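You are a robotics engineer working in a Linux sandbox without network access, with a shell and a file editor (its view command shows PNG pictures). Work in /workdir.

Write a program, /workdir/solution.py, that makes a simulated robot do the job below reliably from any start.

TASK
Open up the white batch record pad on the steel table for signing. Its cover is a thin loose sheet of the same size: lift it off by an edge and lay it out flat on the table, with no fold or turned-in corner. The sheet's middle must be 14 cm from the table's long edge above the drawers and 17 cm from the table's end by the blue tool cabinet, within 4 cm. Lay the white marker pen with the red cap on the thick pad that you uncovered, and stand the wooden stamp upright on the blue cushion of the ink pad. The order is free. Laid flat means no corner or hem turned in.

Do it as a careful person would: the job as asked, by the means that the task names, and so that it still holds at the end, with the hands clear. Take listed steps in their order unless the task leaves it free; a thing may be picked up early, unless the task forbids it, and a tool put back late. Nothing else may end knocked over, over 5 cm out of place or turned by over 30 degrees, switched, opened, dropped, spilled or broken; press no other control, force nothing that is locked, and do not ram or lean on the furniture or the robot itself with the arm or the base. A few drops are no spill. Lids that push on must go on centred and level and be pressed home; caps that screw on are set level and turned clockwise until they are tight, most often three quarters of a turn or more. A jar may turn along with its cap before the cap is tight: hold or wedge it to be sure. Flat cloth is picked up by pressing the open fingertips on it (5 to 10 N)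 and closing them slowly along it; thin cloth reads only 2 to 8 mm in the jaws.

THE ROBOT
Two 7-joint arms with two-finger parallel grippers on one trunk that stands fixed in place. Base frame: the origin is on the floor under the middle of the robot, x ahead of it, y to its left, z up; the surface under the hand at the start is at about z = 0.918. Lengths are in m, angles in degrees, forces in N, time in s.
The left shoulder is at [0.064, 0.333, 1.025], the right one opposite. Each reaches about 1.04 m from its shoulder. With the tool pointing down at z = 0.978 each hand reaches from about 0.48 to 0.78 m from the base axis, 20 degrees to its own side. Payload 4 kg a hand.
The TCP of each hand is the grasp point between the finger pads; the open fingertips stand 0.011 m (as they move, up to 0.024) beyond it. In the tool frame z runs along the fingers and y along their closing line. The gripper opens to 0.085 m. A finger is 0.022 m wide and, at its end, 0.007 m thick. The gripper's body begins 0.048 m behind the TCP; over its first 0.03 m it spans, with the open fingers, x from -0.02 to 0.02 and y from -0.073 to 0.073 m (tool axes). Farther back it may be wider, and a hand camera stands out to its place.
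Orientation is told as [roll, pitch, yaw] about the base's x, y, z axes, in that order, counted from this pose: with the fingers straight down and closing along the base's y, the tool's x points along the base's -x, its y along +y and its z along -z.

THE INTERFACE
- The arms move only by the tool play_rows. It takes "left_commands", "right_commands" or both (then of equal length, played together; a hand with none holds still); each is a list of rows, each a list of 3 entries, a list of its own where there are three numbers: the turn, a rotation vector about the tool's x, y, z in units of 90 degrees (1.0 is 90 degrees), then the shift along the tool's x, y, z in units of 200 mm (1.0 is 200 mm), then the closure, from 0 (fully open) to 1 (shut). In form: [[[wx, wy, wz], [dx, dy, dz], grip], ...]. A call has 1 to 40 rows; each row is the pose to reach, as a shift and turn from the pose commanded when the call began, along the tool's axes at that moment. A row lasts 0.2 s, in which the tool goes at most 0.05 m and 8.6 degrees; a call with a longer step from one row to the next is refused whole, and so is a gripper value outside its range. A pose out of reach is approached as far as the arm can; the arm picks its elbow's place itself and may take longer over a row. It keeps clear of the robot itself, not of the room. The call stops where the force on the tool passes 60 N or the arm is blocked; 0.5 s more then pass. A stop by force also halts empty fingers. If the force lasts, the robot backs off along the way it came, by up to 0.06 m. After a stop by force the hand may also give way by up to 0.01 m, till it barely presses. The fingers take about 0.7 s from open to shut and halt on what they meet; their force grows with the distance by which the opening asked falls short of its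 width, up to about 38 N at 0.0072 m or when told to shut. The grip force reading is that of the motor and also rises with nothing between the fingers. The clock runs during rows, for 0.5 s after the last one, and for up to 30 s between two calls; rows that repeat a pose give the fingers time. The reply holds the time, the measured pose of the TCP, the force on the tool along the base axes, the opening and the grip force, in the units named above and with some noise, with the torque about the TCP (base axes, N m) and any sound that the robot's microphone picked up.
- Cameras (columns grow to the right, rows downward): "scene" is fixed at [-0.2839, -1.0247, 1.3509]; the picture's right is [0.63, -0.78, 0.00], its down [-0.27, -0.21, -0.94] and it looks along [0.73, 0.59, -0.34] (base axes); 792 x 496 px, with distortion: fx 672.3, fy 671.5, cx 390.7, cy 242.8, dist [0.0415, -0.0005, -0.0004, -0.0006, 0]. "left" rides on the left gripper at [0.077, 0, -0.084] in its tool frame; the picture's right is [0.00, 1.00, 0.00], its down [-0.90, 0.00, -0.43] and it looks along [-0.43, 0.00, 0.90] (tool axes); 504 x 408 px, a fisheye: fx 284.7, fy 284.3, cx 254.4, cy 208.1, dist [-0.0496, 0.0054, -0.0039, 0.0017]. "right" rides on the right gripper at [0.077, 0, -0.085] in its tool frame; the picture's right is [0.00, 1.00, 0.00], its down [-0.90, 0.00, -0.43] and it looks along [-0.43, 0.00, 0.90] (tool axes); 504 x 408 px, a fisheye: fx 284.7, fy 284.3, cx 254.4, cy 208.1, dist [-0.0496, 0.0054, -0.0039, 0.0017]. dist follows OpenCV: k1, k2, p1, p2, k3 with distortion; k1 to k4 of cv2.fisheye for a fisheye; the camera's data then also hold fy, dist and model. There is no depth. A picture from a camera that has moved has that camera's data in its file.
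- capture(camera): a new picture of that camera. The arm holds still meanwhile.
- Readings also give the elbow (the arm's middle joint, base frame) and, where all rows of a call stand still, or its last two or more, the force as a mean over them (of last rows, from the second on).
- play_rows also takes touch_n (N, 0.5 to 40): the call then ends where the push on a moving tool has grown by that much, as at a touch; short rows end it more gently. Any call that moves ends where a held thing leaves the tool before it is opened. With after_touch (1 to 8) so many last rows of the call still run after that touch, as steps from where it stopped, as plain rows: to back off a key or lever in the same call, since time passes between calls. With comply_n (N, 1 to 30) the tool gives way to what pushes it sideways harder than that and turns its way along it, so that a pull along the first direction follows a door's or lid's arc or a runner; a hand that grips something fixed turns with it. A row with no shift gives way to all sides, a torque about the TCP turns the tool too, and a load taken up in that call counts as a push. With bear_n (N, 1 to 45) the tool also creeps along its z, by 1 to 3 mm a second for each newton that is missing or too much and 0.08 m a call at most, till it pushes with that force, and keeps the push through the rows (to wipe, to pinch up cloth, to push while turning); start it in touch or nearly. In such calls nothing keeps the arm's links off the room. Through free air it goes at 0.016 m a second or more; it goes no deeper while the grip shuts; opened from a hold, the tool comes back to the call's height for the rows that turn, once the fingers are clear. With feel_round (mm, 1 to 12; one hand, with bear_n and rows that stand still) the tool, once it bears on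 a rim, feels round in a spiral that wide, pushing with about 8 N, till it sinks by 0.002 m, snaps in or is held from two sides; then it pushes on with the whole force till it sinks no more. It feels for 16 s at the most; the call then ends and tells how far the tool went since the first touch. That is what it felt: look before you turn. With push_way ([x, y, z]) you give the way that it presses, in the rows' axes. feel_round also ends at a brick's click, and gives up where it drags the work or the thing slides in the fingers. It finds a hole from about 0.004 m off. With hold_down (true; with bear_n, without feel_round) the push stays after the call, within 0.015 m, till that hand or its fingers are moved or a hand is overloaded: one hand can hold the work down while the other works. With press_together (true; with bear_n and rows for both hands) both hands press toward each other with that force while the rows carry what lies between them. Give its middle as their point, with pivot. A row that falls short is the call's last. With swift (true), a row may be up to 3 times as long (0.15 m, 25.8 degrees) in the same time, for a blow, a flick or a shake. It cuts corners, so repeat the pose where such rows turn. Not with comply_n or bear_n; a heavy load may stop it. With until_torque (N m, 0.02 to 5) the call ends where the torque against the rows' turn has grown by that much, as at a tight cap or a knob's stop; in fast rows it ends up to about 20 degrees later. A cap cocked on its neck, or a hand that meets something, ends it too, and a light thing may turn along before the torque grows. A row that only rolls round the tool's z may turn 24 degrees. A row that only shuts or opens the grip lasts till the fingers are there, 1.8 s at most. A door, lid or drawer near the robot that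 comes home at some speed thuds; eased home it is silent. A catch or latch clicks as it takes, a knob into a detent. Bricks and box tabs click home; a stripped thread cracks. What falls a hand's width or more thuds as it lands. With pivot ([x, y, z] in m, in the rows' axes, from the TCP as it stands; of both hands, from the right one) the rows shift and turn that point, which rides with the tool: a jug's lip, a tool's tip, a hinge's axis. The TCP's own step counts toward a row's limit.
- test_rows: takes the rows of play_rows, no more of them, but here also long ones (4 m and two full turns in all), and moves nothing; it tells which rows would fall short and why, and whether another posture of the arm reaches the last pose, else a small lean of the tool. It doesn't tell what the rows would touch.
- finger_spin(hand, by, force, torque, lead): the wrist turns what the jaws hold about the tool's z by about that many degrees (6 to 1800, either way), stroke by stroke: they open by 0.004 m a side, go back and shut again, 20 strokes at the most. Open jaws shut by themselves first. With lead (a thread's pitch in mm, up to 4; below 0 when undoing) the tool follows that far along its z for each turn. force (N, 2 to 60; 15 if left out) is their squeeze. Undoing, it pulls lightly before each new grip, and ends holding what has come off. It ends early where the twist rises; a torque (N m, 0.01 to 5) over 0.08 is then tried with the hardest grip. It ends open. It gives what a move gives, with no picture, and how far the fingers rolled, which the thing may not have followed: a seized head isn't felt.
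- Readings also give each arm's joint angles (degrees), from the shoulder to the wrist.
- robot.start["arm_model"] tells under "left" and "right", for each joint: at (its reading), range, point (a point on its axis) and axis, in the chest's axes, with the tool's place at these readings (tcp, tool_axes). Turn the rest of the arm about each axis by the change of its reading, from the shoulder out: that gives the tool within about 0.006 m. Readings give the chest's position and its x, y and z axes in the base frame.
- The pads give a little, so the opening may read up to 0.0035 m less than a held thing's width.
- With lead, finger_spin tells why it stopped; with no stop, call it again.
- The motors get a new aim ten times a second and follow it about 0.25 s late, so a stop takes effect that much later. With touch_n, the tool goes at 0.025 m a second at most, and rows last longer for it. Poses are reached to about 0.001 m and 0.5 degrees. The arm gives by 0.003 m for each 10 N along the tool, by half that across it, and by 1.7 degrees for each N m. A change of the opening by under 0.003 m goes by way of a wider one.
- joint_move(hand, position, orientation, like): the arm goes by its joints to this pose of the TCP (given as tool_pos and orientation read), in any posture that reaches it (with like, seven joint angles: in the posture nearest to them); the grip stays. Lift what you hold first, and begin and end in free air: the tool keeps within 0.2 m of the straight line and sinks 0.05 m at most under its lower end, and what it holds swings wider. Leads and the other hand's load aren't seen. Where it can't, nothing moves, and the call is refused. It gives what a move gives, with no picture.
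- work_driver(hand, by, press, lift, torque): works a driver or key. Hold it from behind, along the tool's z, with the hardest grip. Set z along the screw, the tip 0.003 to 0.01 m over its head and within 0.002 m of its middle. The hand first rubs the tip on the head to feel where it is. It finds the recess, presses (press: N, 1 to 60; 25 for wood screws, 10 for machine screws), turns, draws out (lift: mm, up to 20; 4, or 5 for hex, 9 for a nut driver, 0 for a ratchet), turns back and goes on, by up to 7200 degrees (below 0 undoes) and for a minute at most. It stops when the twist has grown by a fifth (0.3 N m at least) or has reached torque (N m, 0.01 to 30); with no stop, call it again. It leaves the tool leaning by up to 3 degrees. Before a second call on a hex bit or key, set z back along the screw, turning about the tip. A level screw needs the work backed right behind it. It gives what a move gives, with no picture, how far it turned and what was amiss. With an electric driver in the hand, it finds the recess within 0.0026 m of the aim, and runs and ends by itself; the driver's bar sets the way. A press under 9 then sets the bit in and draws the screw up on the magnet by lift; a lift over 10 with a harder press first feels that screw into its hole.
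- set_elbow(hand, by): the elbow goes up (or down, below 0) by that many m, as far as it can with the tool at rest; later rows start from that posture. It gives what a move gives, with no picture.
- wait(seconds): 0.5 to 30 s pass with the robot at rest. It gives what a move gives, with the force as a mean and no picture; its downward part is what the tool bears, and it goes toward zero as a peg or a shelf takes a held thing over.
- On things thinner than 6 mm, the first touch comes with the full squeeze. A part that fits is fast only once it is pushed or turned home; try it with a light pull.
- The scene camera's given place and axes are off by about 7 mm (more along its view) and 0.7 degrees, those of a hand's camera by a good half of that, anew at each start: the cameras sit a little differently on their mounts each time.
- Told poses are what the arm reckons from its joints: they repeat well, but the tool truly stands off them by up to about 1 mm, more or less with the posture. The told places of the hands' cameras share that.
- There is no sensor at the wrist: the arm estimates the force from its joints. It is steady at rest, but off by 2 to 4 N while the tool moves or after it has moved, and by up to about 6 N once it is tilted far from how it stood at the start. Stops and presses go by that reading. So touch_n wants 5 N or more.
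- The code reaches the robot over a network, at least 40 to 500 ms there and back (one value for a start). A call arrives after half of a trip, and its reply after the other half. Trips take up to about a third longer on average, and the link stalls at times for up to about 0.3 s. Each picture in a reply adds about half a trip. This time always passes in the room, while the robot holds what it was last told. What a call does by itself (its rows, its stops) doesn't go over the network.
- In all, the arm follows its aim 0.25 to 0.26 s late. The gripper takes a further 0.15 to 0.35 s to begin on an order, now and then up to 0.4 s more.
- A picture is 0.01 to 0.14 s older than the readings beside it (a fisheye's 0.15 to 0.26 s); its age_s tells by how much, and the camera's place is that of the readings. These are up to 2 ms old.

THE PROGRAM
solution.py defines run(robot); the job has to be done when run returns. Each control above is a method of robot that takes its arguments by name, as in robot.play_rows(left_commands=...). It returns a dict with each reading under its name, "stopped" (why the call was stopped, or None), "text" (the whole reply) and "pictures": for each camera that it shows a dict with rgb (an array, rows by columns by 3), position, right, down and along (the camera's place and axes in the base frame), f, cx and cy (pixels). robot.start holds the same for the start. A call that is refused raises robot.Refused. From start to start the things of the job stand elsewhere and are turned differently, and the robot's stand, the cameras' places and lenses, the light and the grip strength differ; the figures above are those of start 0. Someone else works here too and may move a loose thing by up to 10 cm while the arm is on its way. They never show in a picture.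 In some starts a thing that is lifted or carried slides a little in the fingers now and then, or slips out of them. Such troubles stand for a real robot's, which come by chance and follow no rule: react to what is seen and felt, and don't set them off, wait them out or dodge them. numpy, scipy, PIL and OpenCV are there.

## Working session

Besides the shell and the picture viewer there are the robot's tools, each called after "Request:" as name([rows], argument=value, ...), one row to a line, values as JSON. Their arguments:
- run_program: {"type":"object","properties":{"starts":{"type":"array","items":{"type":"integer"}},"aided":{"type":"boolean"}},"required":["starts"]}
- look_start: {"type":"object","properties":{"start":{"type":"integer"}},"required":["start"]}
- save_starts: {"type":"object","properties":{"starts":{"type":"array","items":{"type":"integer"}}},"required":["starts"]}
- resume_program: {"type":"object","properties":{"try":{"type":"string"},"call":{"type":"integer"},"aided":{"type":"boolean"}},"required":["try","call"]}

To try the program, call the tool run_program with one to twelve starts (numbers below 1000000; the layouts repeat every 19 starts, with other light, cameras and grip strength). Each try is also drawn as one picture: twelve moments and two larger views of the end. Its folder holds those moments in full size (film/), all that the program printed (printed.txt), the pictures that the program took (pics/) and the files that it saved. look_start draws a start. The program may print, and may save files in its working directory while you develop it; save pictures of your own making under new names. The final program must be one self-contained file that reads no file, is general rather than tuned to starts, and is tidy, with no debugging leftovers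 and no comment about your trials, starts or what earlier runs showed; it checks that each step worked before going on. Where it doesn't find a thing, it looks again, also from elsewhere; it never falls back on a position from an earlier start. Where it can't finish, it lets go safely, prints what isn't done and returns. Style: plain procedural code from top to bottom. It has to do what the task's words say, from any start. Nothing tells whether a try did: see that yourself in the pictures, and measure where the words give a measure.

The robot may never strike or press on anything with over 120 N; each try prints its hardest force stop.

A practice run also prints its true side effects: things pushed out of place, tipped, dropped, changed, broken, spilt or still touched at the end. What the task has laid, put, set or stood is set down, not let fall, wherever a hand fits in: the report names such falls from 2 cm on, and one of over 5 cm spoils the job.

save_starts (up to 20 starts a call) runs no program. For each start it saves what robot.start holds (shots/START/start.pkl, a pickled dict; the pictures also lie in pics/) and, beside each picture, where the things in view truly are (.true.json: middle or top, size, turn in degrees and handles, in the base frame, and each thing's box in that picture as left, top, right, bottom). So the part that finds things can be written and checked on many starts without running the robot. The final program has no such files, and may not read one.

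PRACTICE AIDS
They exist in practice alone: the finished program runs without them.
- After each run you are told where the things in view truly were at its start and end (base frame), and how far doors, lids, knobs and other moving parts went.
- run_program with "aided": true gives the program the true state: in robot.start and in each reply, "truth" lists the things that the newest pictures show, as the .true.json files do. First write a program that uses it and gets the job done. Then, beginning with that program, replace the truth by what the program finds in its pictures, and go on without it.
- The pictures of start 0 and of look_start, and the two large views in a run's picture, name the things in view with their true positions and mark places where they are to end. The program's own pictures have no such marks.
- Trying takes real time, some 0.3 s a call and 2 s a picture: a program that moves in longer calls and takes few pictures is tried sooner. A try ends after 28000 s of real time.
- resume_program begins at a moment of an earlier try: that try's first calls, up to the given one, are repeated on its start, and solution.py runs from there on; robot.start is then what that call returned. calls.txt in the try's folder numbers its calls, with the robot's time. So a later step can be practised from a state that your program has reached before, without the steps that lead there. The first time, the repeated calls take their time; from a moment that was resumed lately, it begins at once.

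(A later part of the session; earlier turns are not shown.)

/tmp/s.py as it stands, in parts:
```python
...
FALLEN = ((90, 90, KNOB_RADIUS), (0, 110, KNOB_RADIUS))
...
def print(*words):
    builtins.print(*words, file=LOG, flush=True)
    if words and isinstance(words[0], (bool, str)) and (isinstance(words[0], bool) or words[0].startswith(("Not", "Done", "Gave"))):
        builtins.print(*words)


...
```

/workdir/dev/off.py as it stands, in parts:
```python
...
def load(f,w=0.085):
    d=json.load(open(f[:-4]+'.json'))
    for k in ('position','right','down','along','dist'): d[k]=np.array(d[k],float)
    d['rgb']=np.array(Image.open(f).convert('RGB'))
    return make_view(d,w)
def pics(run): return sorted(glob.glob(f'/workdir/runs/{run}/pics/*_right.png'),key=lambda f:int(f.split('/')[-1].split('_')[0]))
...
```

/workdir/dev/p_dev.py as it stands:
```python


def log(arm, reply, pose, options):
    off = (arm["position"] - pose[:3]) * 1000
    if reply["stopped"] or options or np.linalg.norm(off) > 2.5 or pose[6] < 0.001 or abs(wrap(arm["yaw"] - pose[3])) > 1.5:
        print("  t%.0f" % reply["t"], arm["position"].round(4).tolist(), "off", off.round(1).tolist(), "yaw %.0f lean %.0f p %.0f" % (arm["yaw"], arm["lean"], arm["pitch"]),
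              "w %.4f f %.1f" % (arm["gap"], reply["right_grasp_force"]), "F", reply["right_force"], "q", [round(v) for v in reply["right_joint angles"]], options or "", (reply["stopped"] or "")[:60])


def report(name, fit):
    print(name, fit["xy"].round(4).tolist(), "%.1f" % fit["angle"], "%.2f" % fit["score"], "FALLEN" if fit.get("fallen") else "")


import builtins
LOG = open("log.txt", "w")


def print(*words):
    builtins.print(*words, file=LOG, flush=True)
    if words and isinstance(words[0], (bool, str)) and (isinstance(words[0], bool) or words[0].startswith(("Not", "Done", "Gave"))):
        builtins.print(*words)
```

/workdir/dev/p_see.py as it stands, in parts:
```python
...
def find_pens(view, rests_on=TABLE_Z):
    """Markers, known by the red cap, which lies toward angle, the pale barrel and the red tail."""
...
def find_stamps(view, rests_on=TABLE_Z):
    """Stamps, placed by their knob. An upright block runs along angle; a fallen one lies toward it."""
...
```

Request:
run_program(starts=[300,301,302,303,304,305,306,307,308,309])

```text
start 300: the program ran to its end; ended at 225 s after 128 calls; force stops 0; side effects: none; picture: runs/055_start300/film.png
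truly, at the start (base frame, m): batch record sheet middle [0.42, -0.58, 0.925], its own corners [[0.368, -0.506, 0.925], [0.368, -0.654, 0.925], [0.473, -0.654, 0.925], [0.473, -0.506, 0.925]], 100% lying open; steel table top [0.52, -0.07, 0.918], turned 0.0 degrees; marker pen middle [0.371, -0.431, 0.927], turned -153.0 degrees; batch record pad middle [0.42, -0.58, 0.921], turned 90.0 degrees; rubber stamp middle [0.628, -0.178, 0.957], turned 132.0 degrees; ink pad top [0.472, -0.113, 0.932], turned -32.0 degrees; ink pad middle [0.491, -0.082, 0.926], turned -32.0 degrees; gold cap middle [0.61, -0.09, 1.007], turned -103.0 degrees; sample bottle middle [0.61, -0.09, 0.964], turned -103.0 degrees; gold cap middle [0.621, 0.03, 1.007], turned -75.0 degrees; stop button middle [0.607, -0.53, 0.982], slid to -0.0 (shut 0.0, open 0.004); start button middle [0.607, -0.465, 0.982], slid to -0.0 (shut 0.0, open 0.004); jog button middle [0.607, -0.595, 0.982], slid to -0.0 (shut 0.0, open 0.004); reject bottle middle [0.621, 0.03, 0.964], turned -75.0 degrees; counter reset button middle [0.607, -0.66, 0.982], slid to -0.0 (shut 0.0, open 0.004); gold cap middle [0.709, -0.021, 1.007], turned -75.0 degrees
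truly, at the end (base frame, m): batch record sheet middle [0.424, -0.797, 0.918], its own corners [[0.372, -0.722, 0.918], [0.371, -0.87, 0.918], [0.476, -0.871, 0.918], [0.477, -0.723, 0.918]], 100% lying open; steel table top [0.52, -0.07, 0.918], turned 0.0 degrees; marker pen middle [0.418, -0.583, 0.933], turned -90.0 degrees; batch record pad middle [0.42, -0.58, 0.921], turned 90.0 degrees; rubber stamp middle [0.471, -0.113, 0.971], turned 146.0 degrees; ink pad top [0.472, -0.113, 0.932], turned -32.0 degrees; jog button middle [0.607, -0.595, 0.982], slid to -0.0 (shut 0.0, open 0.004); stop button middle [0.607, -0.53, 0.982], slid to -0.0 (shut 0.0, open 0.004); counter reset button middle [0.607, -0.66, 0.982], slid to -0.0 (shut 0.0, open 0.004); start button middle [0.607, -0.465, 0.982], slid to -0.0 (shut 0.0, open 0.004); carton belt switch middle [0.609, -0.72, 0.986], turned to 0.0 degrees (shut 0.0, open 90.0); direction switch middle [0.695, -0.565, 0.986], turned to 0.0 degrees (shut 0.0, open 90.0); speed dial middle [0.695, -0.475, 0.986], turned to 45.0 degrees (shut 0.0, open 90.0); emergency stop middle [0.619, -0.84, 1.005], slid to 0.0 (shut 0.0, open 0.008); gold cap middle [0.612, 0.271, 1.007], turned -114.0 degrees; right table drawer middle [0.432, -0.5, 0.761], slid to 0.0 (shut 0.0, open 0.3)
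truly, parts that move: stop button slides from 0 (shut) to 4 (open) mm: -0 at the start, -0 to -0 on the way, -0 at the end; start button slides from 0 (shut) to 4 (open) mm: -0 at the start, -0 to -0 on the way, -0 at the end; jog button slides from 0 (shut) to 4 (open) mm: -0 at the start, -0 to -0 on the way, -0 at the end; counter reset button slides from 0 (shut) to 4 (open) mm: -0 at the start, -0 to -0 on the way, -0 at the end; speed dial turns from 0 (shut) to 90 (open) degrees: 45 at the start, 45 to 45 on the way, 45 at the end; carton belt switch turns from 0 (shut) to 90 (open) degrees: 0 at the start, 0 to 0 on the way, 0 at the end; direction switch turns from 0 (shut) to 90 (open) degrees: 0 at the start, 0 to 0 on the way, 0 at the end; emergency stop slides from 0 (shut) to 8 (open) mm: 0 at the start, 0 to 0 on the way, 0 at the end
Done: the cover lies flat in its place
Done: the stamp stands on the cushion
Done: the marker lies on the open pad

start 301: the program ran to its end; ended at 233 s after 111 calls; force stops 0; side effects: none; picture: runs/055_start301/film.png
truly, at the start (base frame, m): batch record sheet middle [0.37, -0.58, 0.925], its own corners [[0.318, -0.506, 0.925], [0.318, -0.654, 0.925], [0.423, -0.654, 0.925], [0.423, -0.506, 0.925]], 100% lying open; steel table top [0.47, -0.07, 0.918], turned 0.0 degrees; marker pen middle [0.346, -0.404, 0.927], turned -58.0 degrees; batch record pad middle [0.37, -0.58, 0.921], turned 90.0 degrees; rubber stamp middle [0.659, -0.358, 0.957], turned 60.0 degrees; ink pad top [0.387, -0.157, 0.932], turned 48.0 degrees; ink pad middle [0.36, -0.133, 0.926], turned 48.0 degrees; gold cap middle [0.56, -0.09, 1.007], turned -103.0 degrees; gold cap middle [0.571, 0.03, 1.007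], turned -75.0 degrees; sample bottle middle [0.56, -0.09, 0.964], turned -103.0 degrees; reject bottle middle [0.571, 0.03, 0.964], turned -75.0 degrees; start button middle [0.557, -0.465, 0.982], slid to -0.0 (shut 0.0, open 0.004); gold cap middle [0.659, -0.021, 1.007], turned -75.0 degrees; stop button middle [0.557, -0.53, 0.982], slid to -0.0 (shut 0.0, open 0.004); gold cap middle [0.58, 0.159, 1.007], turned -99.0 degrees; sample bottle middle [0.659, -0.021, 0.964], turned -75.0 degrees
truly, at the end (base frame, m): batch record sheet middle [0.371, -0.797, 0.918], its own corners [[0.32, -0.722, 0.918], [0.317, -0.87, 0.918], [0.422, -0.873, 0.918], [0.425, -0.725, 0.918]], 100% lying open; steel table top [0.47, -0.07, 0.918], turned 0.0 degrees; marker pen middle [0.37, -0.583, 0.934], turned -90.0 degrees; batch record pad middle [0.371, -0.58, 0.921], turned 90.0 degrees; rubber stamp middle [0.387, -0.158, 0.971], turned 49.0 degrees; ink pad top [0.387, -0.157, 0.932], turned 48.0 degrees; jog button middle [0.557, -0.595, 0.982], slid to -0.0 (shut 0.0, open 0.004); stop button middle [0.557, -0.53, 0.982], slid to -0.0 (shut 0.0, open 0.004); counter reset button middle [0.557, -0.66, 0.982], slid to -0.0 (shut 0.0, open 0.004); start button middle [0.557, -0.465, 0.982], slid to -0.0 (shut 0.0, open 0.004); carton belt switch middle [0.559, -0.72, 0.986], turned to 0.0 degrees (shut 0.0, open 90.0); direction switch middle [0.645, -0.565, 0.986], turned to 0.0 degrees (shut 0.0, open 90.0); gold cap middle [0.562, 0.271, 1.007], turned -114.0 degrees; speed dial middle [0.645, -0.475, 0.986], turned to 45.0 degrees (shut 0.0, open 90.0); gold cap middle [0.546, 0.421, 1.011], turned -89.0 degrees; emergency stop middle [0.569, -0.84, 1.005], slid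 to 0.0 (shut 0.0, open 0.008)
truly, parts that move: start button slides from 0 (shut) to 4 (open) mm: -0 at the start, -0 to -0 on the way, -0 at the end; stop button slides from 0 (shut) to 4 (open) mm: -0 at the start, -0 to -0 on the way, -0 at the end; jog button slides from 0 (shut) to 4 (open) mm: -0 at the start, -0 to -0 on the way, -0 at the end; speed dial turns from 0 (shut) to 90 (open) degrees: 45 at the start, 45 to 45 on the way, 45 at the end; direction switch turns from 0 (shut) to 90 (open) degrees: 0 at the start, 0 to 0 on the way, 0 at the end; counter reset button slides from 0 (shut) to 4 (open) mm: -0 at the start, -0 to -0 on the way, -0 at the end; carton belt switch turns from 0 (shut) to 90 (open) degrees: 0 at the start, 0 to 0 on the way, 0 at the end; emergency stop slides from 0 (shut) to 8 (open) mm: 0 at the start, 0 to 0 on the way, 0 at the end
Done: the cover lies flat in its place
Done: the stamp stands on the cushion
Done: the marker lies on the open pad

start 302: the program ran to its end; ended at 241 s after 134 calls; force stops 0; side effects: none; picture: runs/055_start302/film.png
truly, at the start (base frame, m): batch record sheet middle [0.37, -0.58, 0.925], its own corners [[0.318, -0.506, 0.925], [0.318, -0.654, 0.925], [0.423, -0.654, 0.925], [0.423, -0.506, 0.925]], 100% lying open; steel table top [0.47, -0.07, 0.918], turned 0.0 degrees; marker pen middle [0.474, -0.402, 0.927], turned 59.0 degrees; batch record pad middle [0.37, -0.58, 0.921], turned 90.0 degrees; rubber stamp middle [0.595, -0.188, 0.957], turned 115.0 degrees; ink pad top [0.392, -0.14, 0.932], turned 81.0 degrees; gold cap middle [0.56, -0.09, 1.007], turned -103.0 degrees; gold cap middle [0.571, 0.03, 1.007], turned -75.0 degrees;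 sample bottle middle [0.56, -0.09, 0.964], turned -103.0 degrees; reject bottle middle [0.571, 0.03, 0.964], turned -75.0 degrees; gold cap middle [0.659, -0.021, 1.007], turned -75.0 degrees; gold cap middle [0.58, 0.159, 1.007], turned -99.0 degrees; ink pad middle [0.356, -0.134, 0.926], turned 81.0 degrees; sample bottle middle [0.659, -0.021, 0.964], turned -75.0 degrees; gold cap middle [0.671, 0.109, 1.007], turned -108.0 degrees; white bottle middle [0.58, 0.159, 0.964], turned -99.0 degrees
truly, at the end (base frame, m): batch record sheet middle [0.373, -0.799, 0.918], its own corners [[0.323, -0.724, 0.918], [0.318, -0.872, 0.918], [0.423, -0.875, 0.918], [0.428, -0.727, 0.918]], 100% lying open; steel table top [0.47, -0.07, 0.918], turned 0.0 degrees; marker pen middle [0.372, -0.582, 0.934], turned 89.0 degrees; batch record pad middle [0.37, -0.58, 0.921], turned 90.0 degrees; rubber stamp middle [0.393, -0.14, 0.971], turned 80.0 degrees; ink pad top [0.392, -0.14, 0.932], turned 81.0 degrees; jog button middle [0.557, -0.595, 0.982], slid to -0.0 (shut 0.0, open 0.004); stop button middle [0.557, -0.53, 0.982], slid to -0.0 (shut 0.0, open 0.004); counter reset button middle [0.557, -0.66, 0.982], slid to -0.0 (shut 0.0, open 0.004); start button middle [0.557, -0.465, 0.982], slid to -0.0 (shut 0.0, open 0.004); carton belt switch middle [0.559, -0.72, 0.986], turned to 0.0 degrees (shut 0.0, open 90.0); direction switch middle [0.645, -0.565, 0.986], turned to 0.0 degrees (shut 0.0, open 90.0); gold cap middle [0.562, 0.271, 1.007], turned -114.0 degrees; speed dial middle [0.645, -0.475, 0.986], turned to 45.0 degrees (shut 0.0, open 90.0); gold cap middle [0.546, 0.421, 1.011], turned -89.0 degrees; emergency stop middle [0.569, -0.84, 1.005], slid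 to 0.0 (shut 0.0, open 0.008)
truly, parts that move: start button slides from 0 (shut) to 4 (open) mm: -0 at the start, -0 to -0 on the way, -0 at the end; stop button slides from 0 (shut) to 4 (open) mm: -0 at the start, -0 to -0 on the way, -0 at the end; jog button slides from 0 (shut) to 4 (open) mm: -0 at the start, -0 to -0 on the way, -0 at the end; speed dial turns from 0 (shut) to 90 (open) degrees: 45 at the start, 45 to 45 on the way, 45 at the end; direction switch turns from 0 (shut) to 90 (open) degrees: 0 at the start, 0 to 0 on the way, 0 at the end; counter reset button slides from 0 (shut) to 4 (open) mm: -0 at the start, -0 to -0 on the way, -0 at the end; carton belt switch turns from 0 (shut) to 90 (open) degrees: 0 at the start, 0 to 0 on the way, 0 at the end; emergency stop slides from 0 (shut) to 8 (open) mm: 0 at the start, 0 to 0 on the way, 0 at the end
Done: the cover lies flat in its place
Done: the stamp stands on the cushion
Done: the marker lies on the open pad

start 303: the program ran to its end; ended at 348 s after 150 calls; force stops 0; side effects: none; picture: runs/055_start303/film.png
truly, at the start (base frame, m): batch record sheet middle [0.37, -0.58, 0.925], its own corners [[0.318, -0.506, 0.925], [0.318, -0.654, 0.925], [0.423, -0.654, 0.925], [0.423, -0.506, 0.925]], 100% lying open; steel table top [0.47, -0.07, 0.918], turned 0.0 degrees; marker pen middle [0.275, -0.414, 0.927], turned -127.0 degrees; batch record pad middle [0.37, -0.58, 0.921], turned 90.0 degrees; rubber stamp middle [0.6, -0.324, 0.957], turned -147.0 degrees; ink pad top [0.321, -0.268, 0.932], turned -22.0 degrees; gold cap middle [0.56, -0.09, 1.007], turned -103.0 degrees; gold cap middle [0.571, 0.03, 1.007], turned -75.0 degrees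; sample bottle middle [0.56, -0.09, 0.964], turned -103.0 degrees; start button middle [0.557, -0.465, 0.982], slid to -0.0 (shut 0.0, open 0.004); reject bottle middle [0.571, 0.03, 0.964], turned -75.0 degrees; ink pad middle [0.335, -0.234, 0.926], turned -22.0 degrees; stop button middle [0.557, -0.53, 0.982], slid to -0.0 (shut 0.0, open 0.004); gold cap middle [0.659, -0.021, 1.007], turned -75.0 degrees; jog button middle [0.557, -0.595, 0.982], slid to -0.0 (shut 0.0, open 0.004); gold cap middle [0.58, 0.159, 1.007], turned -99.0 degrees
truly, at the end (base frame, m): batch record sheet middle [0.369, -0.798, 0.918], its own corners [[0.317, -0.724, 0.918], [0.316, -0.872, 0.918], [0.421, -0.872, 0.918], [0.422, -0.724, 0.918]], 100% lying open; steel table top [0.47, -0.07, 0.918], turned 0.0 degrees; marker pen middle [0.368, -0.578, 0.934], turned -90.0 degrees; batch record pad middle [0.37, -0.58, 0.921], turned 90.0 degrees; rubber stamp middle [0.323, -0.269, 0.971], turned 157.0 degrees; ink pad top [0.321, -0.268, 0.932], turned -22.0 degrees; jog button middle [0.557, -0.595, 0.982], slid to -0.0 (shut 0.0, open 0.004); stop button middle [0.557, -0.53, 0.982], slid to -0.0 (shut 0.0, open 0.004); counter reset button middle [0.557, -0.66, 0.982], slid to -0.0 (shut 0.0, open 0.004); start button middle [0.557, -0.465, 0.982], slid to -0.0 (shut 0.0, open 0.004); carton belt switch middle [0.559, -0.72, 0.986], turned to 0.0 degrees (shut 0.0, open 90.0); direction switch middle [0.645, -0.565, 0.986], turned to 0.0 degrees (shut 0.0, open 90.0); gold cap middle [0.562, 0.271, 1.007], turned -114.0 degrees; speed dial middle [0.645, -0.475, 0.986], turned to 45.0 degrees (shut 0.0, open 90.0); gold cap middle [0.546, 0.421, 1.011], turned -89.0 degrees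; emergency stop middle [0.569, -0.84, 1.005], slid to 0.0 (shut 0.0, open 0.008)
truly, parts that move: start button slides from 0 (shut) to 4 (open) mm: -0 at the start, -0 to -0 on the way, -0 at the end; stop button slides from 0 (shut) to 4 (open) mm: -0 at the start, -0 to -0 on the way, -0 at the end; jog button slides from 0 (shut) to 4 (open) mm: -0 at the start, -0 to -0 on the way, -0 at the end; speed dial turns from 0 (shut) to 90 (open) degrees: 45 at the start, 45 to 45 on the way, 45 at the end; direction switch turns from 0 (shut) to 90 (open) degrees: 0 at the start, 0 to 0 on the way, 0 at the end; counter reset button slides from 0 (shut) to 4 (open) mm: -0 at the start, -0 to -0 on the way, -0 at the end; carton belt switch turns from 0 (shut) to 90 (open) degrees: 0 at the start, 0 to 0 on the way, 0 at the end; emergency stop slides from 0 (shut) to 8 (open) mm: 0 at the start, 0 to 0 on the way, 0 at the end
Done: the cover lies flat in its place
Done: the stamp stands on the cushion
Done: the marker lies on the open pad

start 304: the program ran to its end; ended at 229 s after 127 calls; force stops 0; side effects: none; picture: runs/055_start304/film.png
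truly, at the start (base frame, m): batch record sheet middle [0.37, -0.58, 0.925], its own corners [[0.318, -0.506, 0.925], [0.318, -0.654, 0.925], [0.423, -0.654, 0.925], [0.423, -0.506, 0.925]], 100% lying open; steel table top [0.47, -0.07, 0.918], turned 0.0 degrees; marker pen middle [0.315, -0.45, 0.927], turned -155.0 degrees; batch record pad middle [0.37, -0.58, 0.921], turned 90.0 degrees; rubber stamp middle [0.538, -0.203, 0.957], turned -113.0 degrees; ink pad top [0.407, -0.275, 0.932], turned 14.0 degrees; gold cap middle [0.571, 0.03, 1.007], turned -75.0 degrees; gold cap middle [0.56, -0.09, 1.007], turned -103.0 degrees; start button middle [0.557, -0.465, 0.982], slid to -0.0 (shut 0.0, open 0.004); stop button middle [0.557, -0.53, 0.982], slid to -0.0 (shut 0.0, open 0.004); reject bottle middle [0.571, 0.03, 0.964], turned -75.0 degrees; sample bottle middle [0.56, -0.09, 0.964], turned -103.0 degrees; jog button middle [0.557, -0.595, 0.982], slid to -0.0 (shut 0.0, open 0.004); gold cap middle [0.659, -0.021, 1.007], turned -75.0 degrees; gold cap middle [0.58, 0.159, 1.007], turned -99.0 degrees; speed dial middle [0.645, -0.475, 0.986], turned to 45.0 degrees (shut 0.0, open 90.0)
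truly, at the end (base frame, m): batch record sheet middle [0.371, -0.798, 0.918], its own corners [[0.319, -0.724, 0.918], [0.318, -0.872, 0.918], [0.423, -0.873, 0.918], [0.424, -0.725, 0.918]], 100% lying open; steel table top [0.47, -0.07, 0.918], turned 0.0 degrees; marker pen middle [0.371, -0.577, 0.934], turned -90.0 degrees; batch record pad middle [0.372, -0.58, 0.921], turned 91.0 degrees; rubber stamp middle [0.408, -0.273, 0.971], turned -164.0 degrees; ink pad top [0.407, -0.275, 0.932], turned 15.0 degrees; jog button middle [0.557, -0.595, 0.982], slid to -0.0 (shut 0.0, open 0.004); stop button middle [0.557, -0.53, 0.982], slid to -0.0 (shut 0.0, open 0.004); counter reset button middle [0.557, -0.66, 0.982], slid to -0.0 (shut 0.0, open 0.004); start button middle [0.557, -0.465, 0.982], slid to -0.0 (shut 0.0, open 0.004); carton belt switch middle [0.559, -0.72, 0.986], turned to 0.0 degrees (shut 0.0, open 90.0); direction switch middle [0.645, -0.565, 0.986], turned to 0.0 degrees (shut 0.0, open 90.0); gold cap middle [0.562, 0.271, 1.007], turned -114.0 degrees; speed dial middle [0.645, -0.475, 0.986], turned to 45.0 degrees (shut 0.0, open 90.0); gold cap middle [0.546, 0.421, 1.011], turned -89.0 degrees; right table drawer middle [0.382, -0.5, 0.761], slid to 0.0 (shut 0.0, open 0.3)
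truly, parts that move: start button slides from 0 (shut) to 4 (open) mm: -0 at the start, -0 to -0 on the way, -0 at the end; stop button slides from 0 (shut) to 4 (open) mm: -0 at the start, -0 to -0 on the way, -0 at the end; jog button slides from 0 (shut) to 4 (open) mm: -0 at the start, -0 to -0 on the way, -0 at the end; speed dial turns from 0 (shut) to 90 (open) degrees: 45 at the start, 45 to 45 on the way, 45 at the end; counter reset button slides from 0 (shut) to 4 (open) mm: -0 at the start, -0 to -0 on the way, -0 at the end; direction switch turns from 0 (shut) to 90 (open) degrees: 0 at the start, 0 to 0 on the way, 0 at the end; carton belt switch turns from 0 (shut) to 90 (open) degrees: 0 at the start, 0 to 0 on the way, 0 at the end; emergency stop slides from 0 (shut) to 8 (open) mm: 0 at the start, 0 to 0 on the way, 0 at the end
Done: the cover lies flat in its place
Done: the stamp stands on the cushion
Done: the marker lies on the open pad

start 305: the program ran to its end; ended at 233 s after 112 calls; force stops 0; side effects: none; picture: runs/055_start305/film.png
truly, at the start (base frame, m): batch record sheet middle [0.42, -0.58, 0.925], its own corners [[0.368, -0.506, 0.925], [0.368, -0.654, 0.925], [0.473, -0.654, 0.925], [0.473, -0.506, 0.925]], 100% lying open; steel table top [0.52, -0.07, 0.918], turned 0.0 degrees; marker pen middle [0.546, -0.369, 0.927], turned -150.0 degrees; batch record pad middle [0.42, -0.58, 0.921], turned 90.0 degrees; rubber stamp middle [0.338, -0.332, 0.957], turned 102.0 degrees; ink pad top [0.397, -0.222, 0.932], turned -89.0 degrees; gold cap middle [0.61, -0.09, 1.007], turned -103.0 degrees; gold cap middle [0.621, 0.03, 1.007], turned -75.0 degrees; sample bottle middle [0.61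, -0.09, 0.964], turned -103.0 degrees; reject bottle middle [0.621, 0.03, 0.964], turned -75.0 degrees; ink pad middle [0.433, -0.221, 0.926], turned -89.0 degrees; gold cap middle [0.709, -0.021, 1.007], turned -75.0 degrees; gold cap middle [0.63, 0.159, 1.007], turned -99.0 degrees; sample bottle middle [0.709, -0.021, 0.964], turned -75.0 degrees; white bottle middle [0.63, 0.159, 0.964], turned -99.0 degrees; gold cap middle [0.721, 0.109, 1.007], turned -108.0 degrees
truly, at the end (base frame, m): batch record sheet middle [0.419, -0.799, 0.918], its own corners [[0.368, -0.724, 0.918], [0.366, -0.872, 0.918], [0.471, -0.874, 0.918], [0.473, -0.726, 0.918]], 100% lying open; steel table top [0.52, -0.07, 0.918], turned 0.0 degrees; marker pen middle [0.418, -0.579, 0.934], turned -90.0 degrees; batch record pad middle [0.42, -0.58, 0.921], turned 90.0 degrees; rubber stamp middle [0.396, -0.222, 0.971], turned 89.0 degrees; ink pad top [0.397, -0.222, 0.932], turned -89.0 degrees; jog button middle [0.607, -0.595, 0.982], slid to -0.0 (shut 0.0, open 0.004); stop button middle [0.607, -0.53, 0.982], slid to -0.0 (shut 0.0, open 0.004); counter reset button middle [0.607, -0.66, 0.982], slid to -0.0 (shut 0.0, open 0.004); start button middle [0.607, -0.465, 0.982], slid to -0.0 (shut 0.0, open 0.004); carton belt switch middle [0.609, -0.72, 0.986], turned to 0.0 degrees (shut 0.0, open 90.0); direction switch middle [0.695, -0.565, 0.986], turned to 0.0 degrees (shut 0.0, open 90.0); speed dial middle [0.695, -0.475, 0.986], turned to 45.0 degrees (shut 0.0, open 90.0); gold cap middle [0.612, 0.271, 1.007], turned -114.0 degrees; emergency stop middle [0.619, -0.84, 1.005], slid to 0.0 (shut 0.0, open 0.008); gold cap middle [0.596, 0.421, 1.011], turned -89.0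 degrees
truly, parts that move: start button slides from 0 (shut) to 4 (open) mm: -0 at the start, -0 to -0 on the way, -0 at the end; stop button slides from 0 (shut) to 4 (open) mm: -0 at the start, -0 to -0 on the way, -0 at the end; speed dial turns from 0 (shut) to 90 (open) degrees: 45 at the start, 45 to 45 on the way, 45 at the end; jog button slides from 0 (shut) to 4 (open) mm: -0 at the start, -0 to -0 on the way, -0 at the end; direction switch turns from 0 (shut) to 90 (open) degrees: 0 at the start, 0 to 0 on the way, 0 at the end; counter reset button slides from 0 (shut) to 4 (open) mm: -0 at the start, -0 to -0 on the way, -0 at the end; carton belt switch turns from 0 (shut) to 90 (open) degrees: 0 at the start, 0 to 0 on the way, 0 at the end; emergency stop slides from 0 (shut) to 8 (open) mm: 0 at the start, 0 to 0 on the way, 0 at the end
Done: the cover lies flat in its place
Done: the stamp stands on the cushion
Done: the marker lies on the open pad

start 306: the program ran to its end; ended at 219 s after 111 calls; force stops 0; side effects: none; picture: runs/055_start306/film.png
truly, at the start (base frame, m): batch record sheet middle [0.37, -0.63, 0.925], its own corners [[0.318, -0.556, 0.925], [0.318, -0.704, 0.925], [0.423, -0.704, 0.925], [0.423, -0.556, 0.925]], 100% lying open; steel table top [0.47, -0.12, 0.918], turned 0.0 degrees; marker pen middle [0.296, -0.513, 0.927], turned -15.0 degrees; batch record pad middle [0.37, -0.63, 0.921], turned 90.0 degrees; rubber stamp middle [0.504, -0.265, 0.957], turned -138.0 degrees; ink pad top [0.316, -0.382, 0.932], turned -89.0 degrees; gold cap middle [0.571, -0.02, 1.007], turned -75.0 degrees; gold cap middle [0.56, -0.14, 1.007], turned -103.0 degrees; reject bottle middle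 [0.571, -0.02, 0.964], turned -75.0 degrees; gold cap middle [0.58, 0.109, 1.007], turned -99.0 degrees; sample bottle middle [0.56, -0.14, 0.964], turned -103.0 degrees; white bottle middle [0.58, 0.109, 0.964], turned -99.0 degrees; ink pad middle [0.352, -0.381, 0.926], turned -89.0 degrees; gold cap middle [0.562, 0.221, 1.007], turned -114.0 degrees; gold cap middle [0.659, -0.071, 1.007], turned -75.0 degrees; gold cap middle [0.671, 0.059, 1.007], turned -108.0 degrees
truly, at the end (base frame, m): batch record sheet middle [0.373, -0.846, 0.919], its own corners [[0.322, -0.771, 0.918], [0.32, -0.919, 0.918], [0.425, -0.92, 0.918], [0.427, -0.772, 0.918]], 100% lying open; steel table top [0.47, -0.12, 0.918], turned 0.0 degrees; marker pen middle [0.369, -0.631, 0.934], turned -90.0 degrees; batch record pad middle [0.37, -0.63, 0.921], turned 90.0 degrees; rubber stamp middle [0.318, -0.381, 0.971], turned -89.0 degrees; ink pad top [0.316, -0.382, 0.932], turned -89.0 degrees; jog button middle [0.557, -0.645, 0.982], slid to -0.0 (shut 0.0, open 0.004); stop button middle [0.557, -0.58, 0.982], slid to -0.0 (shut 0.0, open 0.004); counter reset button middle [0.557, -0.71, 0.982], slid to -0.0 (shut 0.0, open 0.004); start button middle [0.557, -0.515, 0.982], slid to -0.0 (shut 0.0, open 0.004); carton belt switch middle [0.559, -0.77, 0.986], turned to 0.0 degrees (shut 0.0, open 90.0); direction switch middle [0.645, -0.615, 0.986], turned to 0.0 degrees (shut 0.0, open 90.0); gold cap middle [0.546, 0.371, 1.011], turned -89.0 degrees; ink pad middle [0.352, -0.381, 0.926], turned -89.0 degrees; speed dial middle [0.645, -0.525, 0.986], turned to 45.0 degrees (shut 0.0, open 90.0); gold cap middle [0.562, 0.221, 1.007], turned -114.0 degrees
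truly, parts that move: start button slides from 0 (shut) to 4 (open) mm: -0 at the start, -0 to -0 on the way, -0 at the end; speed dial turns from 0 (shut) to 90 (open) degrees: 45 at the start, 45 to 45 on the way, 45 at the end; stop button slides from 0 (shut) to 4 (open) mm: -0 at the start, -0 to -0 on the way, -0 at the end; jog button slides from 0 (shut) to 4 (open) mm: -0 at the start, -0 to -0 on the way, -0 at the end; direction switch turns from 0 (shut) to 90 (open) degrees: 0 at the start, 0 to 0 on the way, 0 at the end; counter reset button slides from 0 (shut) to 4 (open) mm: -0 at the start, -0 to -0 on the way, -0 at the end; carton belt switch turns from 0 (shut) to 90 (open) degrees: 0 at the start, 0 to 0 on the way, 0 at the end; emergency stop slides from 0 (shut) to 8 (open) mm: 0 at the start, 0 to 0 on the way, 0 at the end
Done: the cover lies flat in its place
Done: the stamp stands on the cushion
Done: the marker lies on the open pad

start 307: the program ran to its end; ended at 207 s after 111 calls; force stops 0; side effects: none; picture: runs/055_start307/film.png
truly, at the start (base frame, m): batch record sheet middle [0.42, -0.58, 0.925], its own corners [[0.368, -0.506, 0.925], [0.368, -0.654, 0.925], [0.473, -0.654, 0.925], [0.473, -0.506, 0.925]], 100% lying open; steel table top [0.52, -0.07, 0.918], turned 0.0 degrees; marker pen middle [0.491, -0.463, 0.927], turned -174.0 degrees; batch record pad middle [0.42, -0.58, 0.921], turned 90.0 degrees; rubber stamp middle [0.47, -0.381, 0.957], turned 43.0 degrees; ink pad top [0.339, -0.225, 0.932], turned -67.0 degrees; gold cap middle [0.621, 0.03, 1.007], turned -75.0 degrees; gold cap middle [0.61, -0.09, 1.007], turned -103.0 degrees; ink pad middle [0.372, -0.211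, 0.926], turned -67.0 degrees; reject bottle middle [0.621, 0.03, 0.964], turned -75.0 degrees; sample bottle middle [0.61, -0.09, 0.964], turned -103.0 degrees; gold cap middle [0.63, 0.159, 1.007], turned -99.0 degrees; start button middle [0.607, -0.465, 0.982], slid to -0.0 (shut 0.0, open 0.004); white bottle middle [0.63, 0.159, 0.964], turned -99.0 degrees; gold cap middle [0.709, -0.021, 1.007], turned -75.0 degrees; stop button middle [0.607, -0.53, 0.982], slid to -0.0 (shut 0.0, open 0.004)
truly, at the end (base frame, m): batch record sheet middle [0.418, -0.796, 0.919], its own corners [[0.364, -0.723, 0.918], [0.367, -0.871, 0.918], [0.472, -0.869, 0.918], [0.469, -0.721, 0.918]], 100% lying open; steel table top [0.52, -0.07, 0.918], turned 0.0 degrees; marker pen middle [0.42, -0.579, 0.934], turned -90.0 degrees; batch record pad middle [0.421, -0.58, 0.921], turned 90.0 degrees; rubber stamp middle [0.339, -0.227, 0.971], turned 112.0 degrees; ink pad top [0.339, -0.225, 0.932], turned -67.0 degrees; jog button middle [0.607, -0.595, 0.982], slid to -0.0 (shut 0.0, open 0.004); stop button middle [0.607, -0.53, 0.982], slid to -0.0 (shut 0.0, open 0.004); counter reset button middle [0.607, -0.66, 0.982], slid to -0.0 (shut 0.0, open 0.004); start button middle [0.607, -0.465, 0.982], slid to -0.0 (shut 0.0, open 0.004); carton belt switch middle [0.609, -0.72, 0.986], turned to 0.0 degrees (shut 0.0, open 90.0); direction switch middle [0.695, -0.565, 0.986], turned to 0.0 degrees (shut 0.0, open 90.0); speed dial middle [0.695, -0.475, 0.986], turned to 45.0 degrees (shut 0.0, open 90.0); emergency stop middle [0.619, -0.84, 1.005], slid to 0.0 (shut 0.0, open 0.008); right table drawer middle [0.432, -0.5, 0.761], slid to 0.0 (shut 0.0, open 0.3);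 gold cap middle [0.596, 0.421, 1.011], turned -89.0 degrees
truly, parts that move: start button slides from 0 (shut) to 4 (open) mm: -0 at the start, -0 to -0 on the way, -0 at the end; stop button slides from 0 (shut) to 4 (open) mm: -0 at the start, -0 to -0 on the way, -0 at the end; jog button slides from 0 (shut) to 4 (open) mm: -0 at the start, -0 to -0 on the way, -0 at the end; speed dial turns from 0 (shut) to 90 (open) degrees: 45 at the start, 45 to 45 on the way, 45 at the end; direction switch turns from 0 (shut) to 90 (open) degrees: 0 at the start, 0 to 0 on the way, 0 at the end; counter reset button slides from 0 (shut) to 4 (open) mm: -0 at the start, -0 to -0 on the way, -0 at the end; carton belt switch turns from 0 (shut) to 90 (open) degrees: 0 at the start, 0 to 0 on the way, 0 at the end; emergency stop slides from 0 (shut) to 8 (open) mm: 0 at the start, 0 to 0 on the way, 0 at the end
Done: the cover lies flat in its place
Done: the stamp stands on the cushion
Done: the marker lies on the open pad

start 308: the program ran to its end; ended at 237 s after 130 calls; force stops 0; side effects: none; picture: runs/055_start308/film.png
truly, at the start (base frame, m): batch record sheet middle [0.42, -0.58, 0.925], its own corners [[0.368, -0.506, 0.925], [0.368, -0.654, 0.925], [0.473, -0.654, 0.925], [0.473, -0.506, 0.925]], 100% lying open; steel table top [0.52, -0.07, 0.918], turned 0.0 degrees; marker pen middle [0.319, -0.434, 0.927], turned -79.0 degrees; batch record pad middle [0.42, -0.58, 0.921], turned 90.0 degrees; rubber stamp middle [0.701, -0.293, 0.957], turned -163.0 degrees; ink pad top [0.45, -0.251, 0.932], turned -11.0 degrees; gold cap middle [0.61, -0.09, 1.007], turned -103.0 degrees; gold cap middle [0.621, 0.03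, 1.007], turned -75.0 degrees; sample bottle middle [0.61, -0.09, 0.964], turned -103.0 degrees; reject bottle middle [0.621, 0.03, 0.964], turned -75.0 degrees; gold cap middle [0.709, -0.021, 1.007], turned -75.0 degrees; ink pad middle [0.457, -0.215, 0.926], turned -11.0 degrees; gold cap middle [0.63, 0.159, 1.007], turned -99.0 degrees; sample bottle middle [0.709, -0.021, 0.964], turned -75.0 degrees; white bottle middle [0.63, 0.159, 0.964], turned -99.0 degrees; gold cap middle [0.721, 0.109, 1.007], turned -108.0 degrees
truly, at the end (base frame, m): batch record sheet middle [0.425, -0.799, 0.918], its own corners [[0.375, -0.723, 0.918], [0.37, -0.871, 0.918], [0.475, -0.875, 0.918], [0.48, -0.727, 0.918]], 100% lying open; steel table top [0.52, -0.07, 0.918], turned 0.0 degrees; marker pen middle [0.421, -0.583, 0.934], turned -90.0 degrees; batch record pad middle [0.42, -0.58, 0.921], turned 90.0 degrees; rubber stamp middle [0.452, -0.251, 0.971], turned 168.0 degrees; ink pad top [0.45, -0.251, 0.932], turned -11.0 degrees; jog button middle [0.607, -0.595, 0.982], slid to -0.0 (shut 0.0, open 0.004); stop button middle [0.607, -0.53, 0.982], slid to -0.0 (shut 0.0, open 0.004); counter reset button middle [0.607, -0.66, 0.982], slid to -0.0 (shut 0.0, open 0.004); start button middle [0.607, -0.465, 0.982], slid to -0.0 (shut 0.0, open 0.004); carton belt switch middle [0.609, -0.72, 0.986], turned to 0.0 degrees (shut 0.0, open 90.0); direction switch middle [0.695, -0.565, 0.986], turned to 0.0 degrees (shut 0.0, open 90.0); speed dial middle [0.695, -0.475, 0.986], turned to 45.0 degrees (shut 0.0, open 90.0); gold cap middle [0.612, 0.271, 1.007], turned -114.0 degrees; emergency stop middle [0.619, -0.84, 1.005], slid to 0.0 (shut 0.0, open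 0.008); gold cap middle [0.596, 0.421, 1.011], turned -89.0 degrees
truly, parts that move: start button slides from 0 (shut) to 4 (open) mm: -0 at the start, -0 to -0 on the way, -0 at the end; stop button slides from 0 (shut) to 4 (open) mm: -0 at the start, -0 to -0 on the way, -0 at the end; speed dial turns from 0 (shut) to 90 (open) degrees: 45 at the start, 45 to 45 on the way, 45 at the end; jog button slides from 0 (shut) to 4 (open) mm: -0 at the start, -0 to -0 on the way, -0 at the end; direction switch turns from 0 (shut) to 90 (open) degrees: 0 at the start, 0 to 0 on the way, 0 at the end; counter reset button slides from 0 (shut) to 4 (open) mm: -0 at the start, -0 to -0 on the way, -0 at the end; carton belt switch turns from 0 (shut) to 90 (open) degrees: 0 at the start, 0 to 0 on the way, 0 at the end; emergency stop slides from 0 (shut) to 8 (open) mm: 0 at the start, 0 to 0 on the way, 0 at the end
Done: the cover lies flat in its place
Done: the stamp stands on the cushion
Done: the marker lies on the open pad

start 309: the program ran to its end; ended at 225 s after 112 calls; force stops 0; side effects: none; picture: runs/055_start309/film.png
truly, at the start (base frame, m): batch record sheet middle [0.37, -0.58, 0.925], its own corners [[0.318, -0.506, 0.925], [0.318, -0.654, 0.925], [0.423, -0.654, 0.925], [0.423, -0.506, 0.925]], 100% lying open; steel table top [0.47, -0.07, 0.918], turned 0.0 degrees; marker pen middle [0.527, -0.307, 0.927], turned -104.0 degrees; batch record pad middle [0.37, -0.58, 0.921], turned 90.0 degrees; rubber stamp middle [0.671, -0.236, 0.957], turned 131.0 degrees; ink pad top [0.335, -0.088, 0.932], turned -167.0 degrees; gold cap middle [0.56, -0.09, 1.007], turned -103.0 degrees; ink pad middle [0.343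, -0.123, 0.926], turned -167.0 degrees; stop button middle [0.557, -0.53, 0.982], slid to -0.0 (shut 0.0, open 0.004); start button middle [0.557, -0.465, 0.982], slid to -0.0 (shut 0.0, open 0.004); jog button middle [0.557, -0.595, 0.982], slid to -0.0 (shut 0.0, open 0.004); gold cap middle [0.571, 0.03, 1.007], turned -75.0 degrees; sample bottle middle [0.56, -0.09, 0.964], turned -103.0 degrees; counter reset button middle [0.557, -0.66, 0.982], slid to -0.0 (shut 0.0, open 0.004); reject bottle middle [0.571, 0.03, 0.964], turned -75.0 degrees; carton belt switch middle [0.559, -0.72, 0.986], turned to 0.0 degrees (shut 0.0, open 90.0)
truly, at the end (base frame, m): batch record sheet middle [0.375, -0.8, 0.918], its own corners [[0.323, -0.725, 0.918], [0.322, -0.873, 0.918], [0.427, -0.874, 0.918], [0.428, -0.726, 0.918]], 100% lying open; steel table top [0.47, -0.07, 0.918], turned 0.0 degrees; marker pen middle [0.371, -0.582, 0.934], turned -90.0 degrees; batch record pad middle [0.37, -0.58, 0.921], turned 90.0 degrees; rubber stamp middle [0.337, -0.089, 0.971], turned -171.0 degrees; ink pad top [0.335, -0.088, 0.932], turned -167.0 degrees; jog button middle [0.557, -0.595, 0.982], slid to -0.0 (shut 0.0, open 0.004); stop button middle [0.557, -0.53, 0.982], slid to -0.0 (shut 0.0, open 0.004); counter reset button middle [0.557, -0.66, 0.982], slid to -0.0 (shut 0.0, open 0.004); start button middle [0.557, -0.465, 0.982], slid to -0.0 (shut 0.0, open 0.004); carton belt switch middle [0.559, -0.72, 0.986], turned to 0.0 degrees (shut 0.0, open 90.0); direction switch middle [0.645, -0.565, 0.986], turned to 0.0 degrees (shut 0.0, open 90.0); gold cap middle [0.562, 0.271, 1.007], turned -114.0 degrees; speed dial middle [0.645, -0.475, 0.986], turned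 to 45.0 degrees (shut 0.0, open 90.0); gold cap middle [0.546, 0.421, 1.011], turned -89.0 degrees; emergency stop middle [0.569, -0.84, 1.005], slid to 0.0 (shut 0.0, open 0.008)
truly, parts that move: stop button slides from 0 (shut) to 4 (open) mm: -0 at the start, -0 to -0 on the way, -0 at the end; start button slides from 0 (shut) to 4 (open) mm: -0 at the start, -0 to -0 on the way, -0 at the end; jog button slides from 0 (shut) to 4 (open) mm: -0 at the start, -0 to -0 on the way, -0 at the end; counter reset button slides from 0 (shut) to 4 (open) mm: -0 at the start, -0 to -0 on the way, -0 at the end; carton belt switch turns from 0 (shut) to 90 (open) degrees: 0 at the start, 0 to 0 on the way, 0 at the end; direction switch turns from 0 (shut) to 90 (open) degrees: 0 at the start, 0 to 0 on the way, 0 at the end; speed dial turns from 0 (shut) to 90 (open) degrees: 45 at the start, 45 to 45 on the way, 45 at the end; emergency stop slides from 0 (shut) to 8 (open) mm: 0 at the start, 0 to 0 on the way, 0 at the end
Done: the cover lies flat in its place
Done: the stamp stands on the cushion
Done: the marker lies on the open pad
```

```bash
cd /workdir; cat > dev/t15.py <<'EOF'
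import sys
exec(open('/workdir/dev/off.py').read().split("if __name__")[0])
for run in sys.argv[1:]:
    print('==',run)
    out=[]
    for f in pics(run)[20:]:
        d=json.load(open(f[:-4]+'.json'))
        along,right=np.array(d['along']),np.array(d['right'])
        y=right; z=np.array([0,0,-1.]); x=np.cross(y,z)
        tcp=np.array(d['position'])-0.077*x+0.085*z
        v=load(f,0.085 if tcp[2]>1.07 else 0.04)
        s='%s tcp %.2f %.2f %.3f'%(f.split('/')[-1][:3],*tcp)
        for p in find_pens(v)[:1]: s+=' pen %.3f %.3f'%tuple(p['xy'])
        for p in find_stamps(v)[:1]: s+=' stamp %.3f %.3f%s'%(*p['xy'],' FALLEN' if p['fallen'] else '')
        print(s)
EOF
for s in 300 302 303 304 308; do python3 dev/t15.py 055_start$s > /tmp/o$s.txt & done; wait; cat /tmp/o30[02348].txt
```

```text
== 055_start300
050 tcp 0.42 -0.58 1.088
059 tcp 0.41 -0.61 0.968
063 tcp 0.41 -0.61 1.088 pen 0.380 -0.433
083 tcp 0.42 -0.80 1.088
086 tcp 0.48 -0.12 1.088
089 tcp 0.63 -0.18 1.088 stamp 0.636 -0.179
091 tcp 0.63 -0.18 1.042 stamp 0.635 -0.178
098 tcp 0.47 -0.12 1.010 stamp 0.451 -0.100
105 tcp 0.47 -0.12 1.088 stamp 0.473 -0.109
108 tcp 0.42 -0.58 1.088
111 tcp 0.37 -0.44 1.088 pen 0.374 -0.426
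113 tcp 0.37 -0.43 1.008
123 tcp 0.42 -0.58 1.086
127 tcp 0.42 -0.58 1.088
129 tcp 0.42 -0.58 1.087
131 tcp 0.41 -0.56 1.088
133 tcp 0.41 -0.56 1.014
140 tcp 0.42 -0.58 0.980
147 tcp 0.42 -0.58 1.088
149 tcp 0.42 -0.80 1.087
152 tcp 0.47 -0.11 1.091 stamp 0.473 -0.109
154 tcp 0.42 -0.58 1.085
== 055_start302
050 tcp 0.37 -0.58 1.088
059 tcp 0.36 -0.61 0.969
063 tcp 0.36 -0.61 1.088
083 tcp 0.38 -0.80 1.088
085 tcp 0.39 -0.14 1.086 stamp 0.603 -0.188
089 tcp 0.60 -0.19 1.088 stamp 0.600 -0.185
091 tcp 0.60 -0.19 1.043 stamp 0.599 -0.185
098 tcp 0.39 -0.14 1.009 stamp 0.400 -0.116
105 tcp 0.40 -0.14 1.087 stamp 0.399 -0.133
108 tcp 0.37 -0.58 1.089
111 tcp 0.46 -0.43 1.088 pen 0.480 -0.401
113 tcp 0.46 -0.43 1.007 pen 0.496 -0.346
117 tcp 0.48 -0.40 1.166 pen 0.496 -0.346 stamp 0.395 -0.118
119 tcp 0.37 -0.58 1.088
122 tcp 0.49 -0.35 1.088 pen 0.495 -0.347
125 tcp 0.49 -0.34 1.008 pen 0.495 -0.346
134 tcp 0.37 -0.58 1.087
137 tcp 0.49 -0.34 1.088 pen 0.492 -0.346
139 tcp 0.49 -0.34 1.008 pen 0.491 -0.345
146 tcp 0.37 -0.58 0.973
153 tcp 0.37 -0.58 1.087 pen 0.377 -0.579
155 tcp 0.38 -0.80 1.089
158 tcp 0.40 -0.14 1.086 stamp 0.399 -0.133
160 tcp 0.37 -0.58 1.088 pen 0.377 -0.579
== 055_start303
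052 tcp 0.37 -0.58 1.087
061 tcp 0.35 -0.61 0.968
065 tcp 0.35 -0.61 1.087
085 tcp 0.37 -0.80 1.088
087 tcp 0.32 -0.27 1.091 pen 0.276 -0.417
091 tcp 0.60 -0.32 1.087 stamp 0.601 -0.322
093 tcp 0.60 -0.32 1.042 stamp 0.601 -0.322
103 tcp 0.32 -0.27 1.087 pen 0.276 -0.417
106 tcp 0.48 -0.30 1.088 stamp 0.494 -0.308 FALLEN
108 tcp 0.32 -0.27 1.087 pen 0.276 -0.417
115 tcp 0.49 -0.31 1.087 pen 0.269 -0.416 stamp 0.491 -0.308 FALLEN
117 tcp 0.49 -0.31 1.029 pen 0.268 -0.418 stamp 0.491 -0.307 FALLEN
134 tcp 0.32 -0.27 1.087 pen 0.276 -0.417 stamp 0.318 -0.262
136 tcp 0.32 -0.27 1.088 pen 0.276 -0.417 stamp 0.318 -0.262
139 tcp 0.32 -0.26 1.056 pen 0.276 -0.417 stamp 0.317 -0.263
146 tcp 0.32 -0.27 1.024 pen 0.275 -0.418 stamp 0.289 -0.259
153 tcp 0.32 -0.27 1.087 pen 0.276 -0.417 stamp 0.319 -0.267
155 tcp 0.37 -0.58 1.089
158 tcp 0.28 -0.41 1.087 pen 0.275 -0.413 stamp 0.322 -0.261
161 tcp 0.28 -0.40 1.007 pen 0.275 -0.414
167 tcp 0.37 -0.57 0.973
174 tcp 0.37 -0.58 1.087 pen 0.369 -0.577
176 tcp 0.37 -0.80 1.087
179 tcp 0.32 -0.27 1.088 stamp 0.319 -0.268
181 tcp 0.37 -0.58 1.087 pen 0.369 -0.578
== 055_start304
051 tcp 0.37 -0.58 1.088
060 tcp 0.36 -0.61 0.966
064 tcp 0.36 -0.61 1.088 pen 0.320 -0.456
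084 tcp 0.38 -0.80 1.088
087 tcp 0.41 -0.27 1.088 stamp 0.534 -0.219 FALLEN
090 tcp 0.54 -0.20 1.088 stamp 0.540 -0.199
092 tcp 0.54 -0.20 1.042 stamp 0.539 -0.199
100 tcp 0.41 -0.27 1.010 stamp 0.388 -0.278
107 tcp 0.41 -0.27 1.087 stamp 0.407 -0.272
109 tcp 0.37 -0.58 1.087
113 tcp 0.32 -0.45 1.086 pen 0.318 -0.448
115 tcp 0.32 -0.45 1.008 pen 0.317 -0.449
126 tcp 0.37 -0.58 1.087 pen 0.374 -0.570
129 tcp 0.38 -0.58 1.087 pen 0.375 -0.571
133 tcp 0.37 -0.57 1.015 pen 0.373 -0.573
139 tcp 0.37 -0.58 0.981
146 tcp 0.37 -0.58 1.088 pen 0.374 -0.574
149 tcp 0.37 -0.80 1.087
151 tcp 0.41 -0.27 1.087 stamp 0.406 -0.272
153 tcp 0.37 -0.58 1.086 pen 0.375 -0.575
== 055_start308
051 tcp 0.42 -0.58 1.088
060 tcp 0.41 -0.61 0.969
064 tcp 0.41 -0.61 1.088
084 tcp 0.42 -0.80 1.088
086 tcp 0.45 -0.25 1.085
090 tcp 0.69 -0.29 1.087 stamp 0.704 -0.294
092 tcp 0.70 -0.29 1.043 stamp 0.703 -0.293
099 tcp 0.45 -0.25 1.009 stamp 0.444 -0.249
107 tcp 0.45 -0.25 1.088 stamp 0.448 -0.252
109 tcp 0.42 -0.58 1.086
112 tcp 0.32 -0.43 1.087 pen 0.320 -0.435
115 tcp 0.32 -0.43 1.008
125 tcp 0.42 -0.58 1.088
128 tcp 0.32 -0.43 1.088 pen 0.312 -0.498
131 tcp 0.42 -0.58 1.087
134 tcp 0.31 -0.49 1.088 pen 0.312 -0.496
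136 tcp 0.31 -0.49 1.008
143 tcp 0.42 -0.58 0.973
150 tcp 0.42 -0.58 1.087
152 tcp 0.43 -0.80 1.088
155 tcp 0.45 -0.25 1.087 stamp 0.449 -0.253
157 tcp 0.42 -0.58 1.087
```

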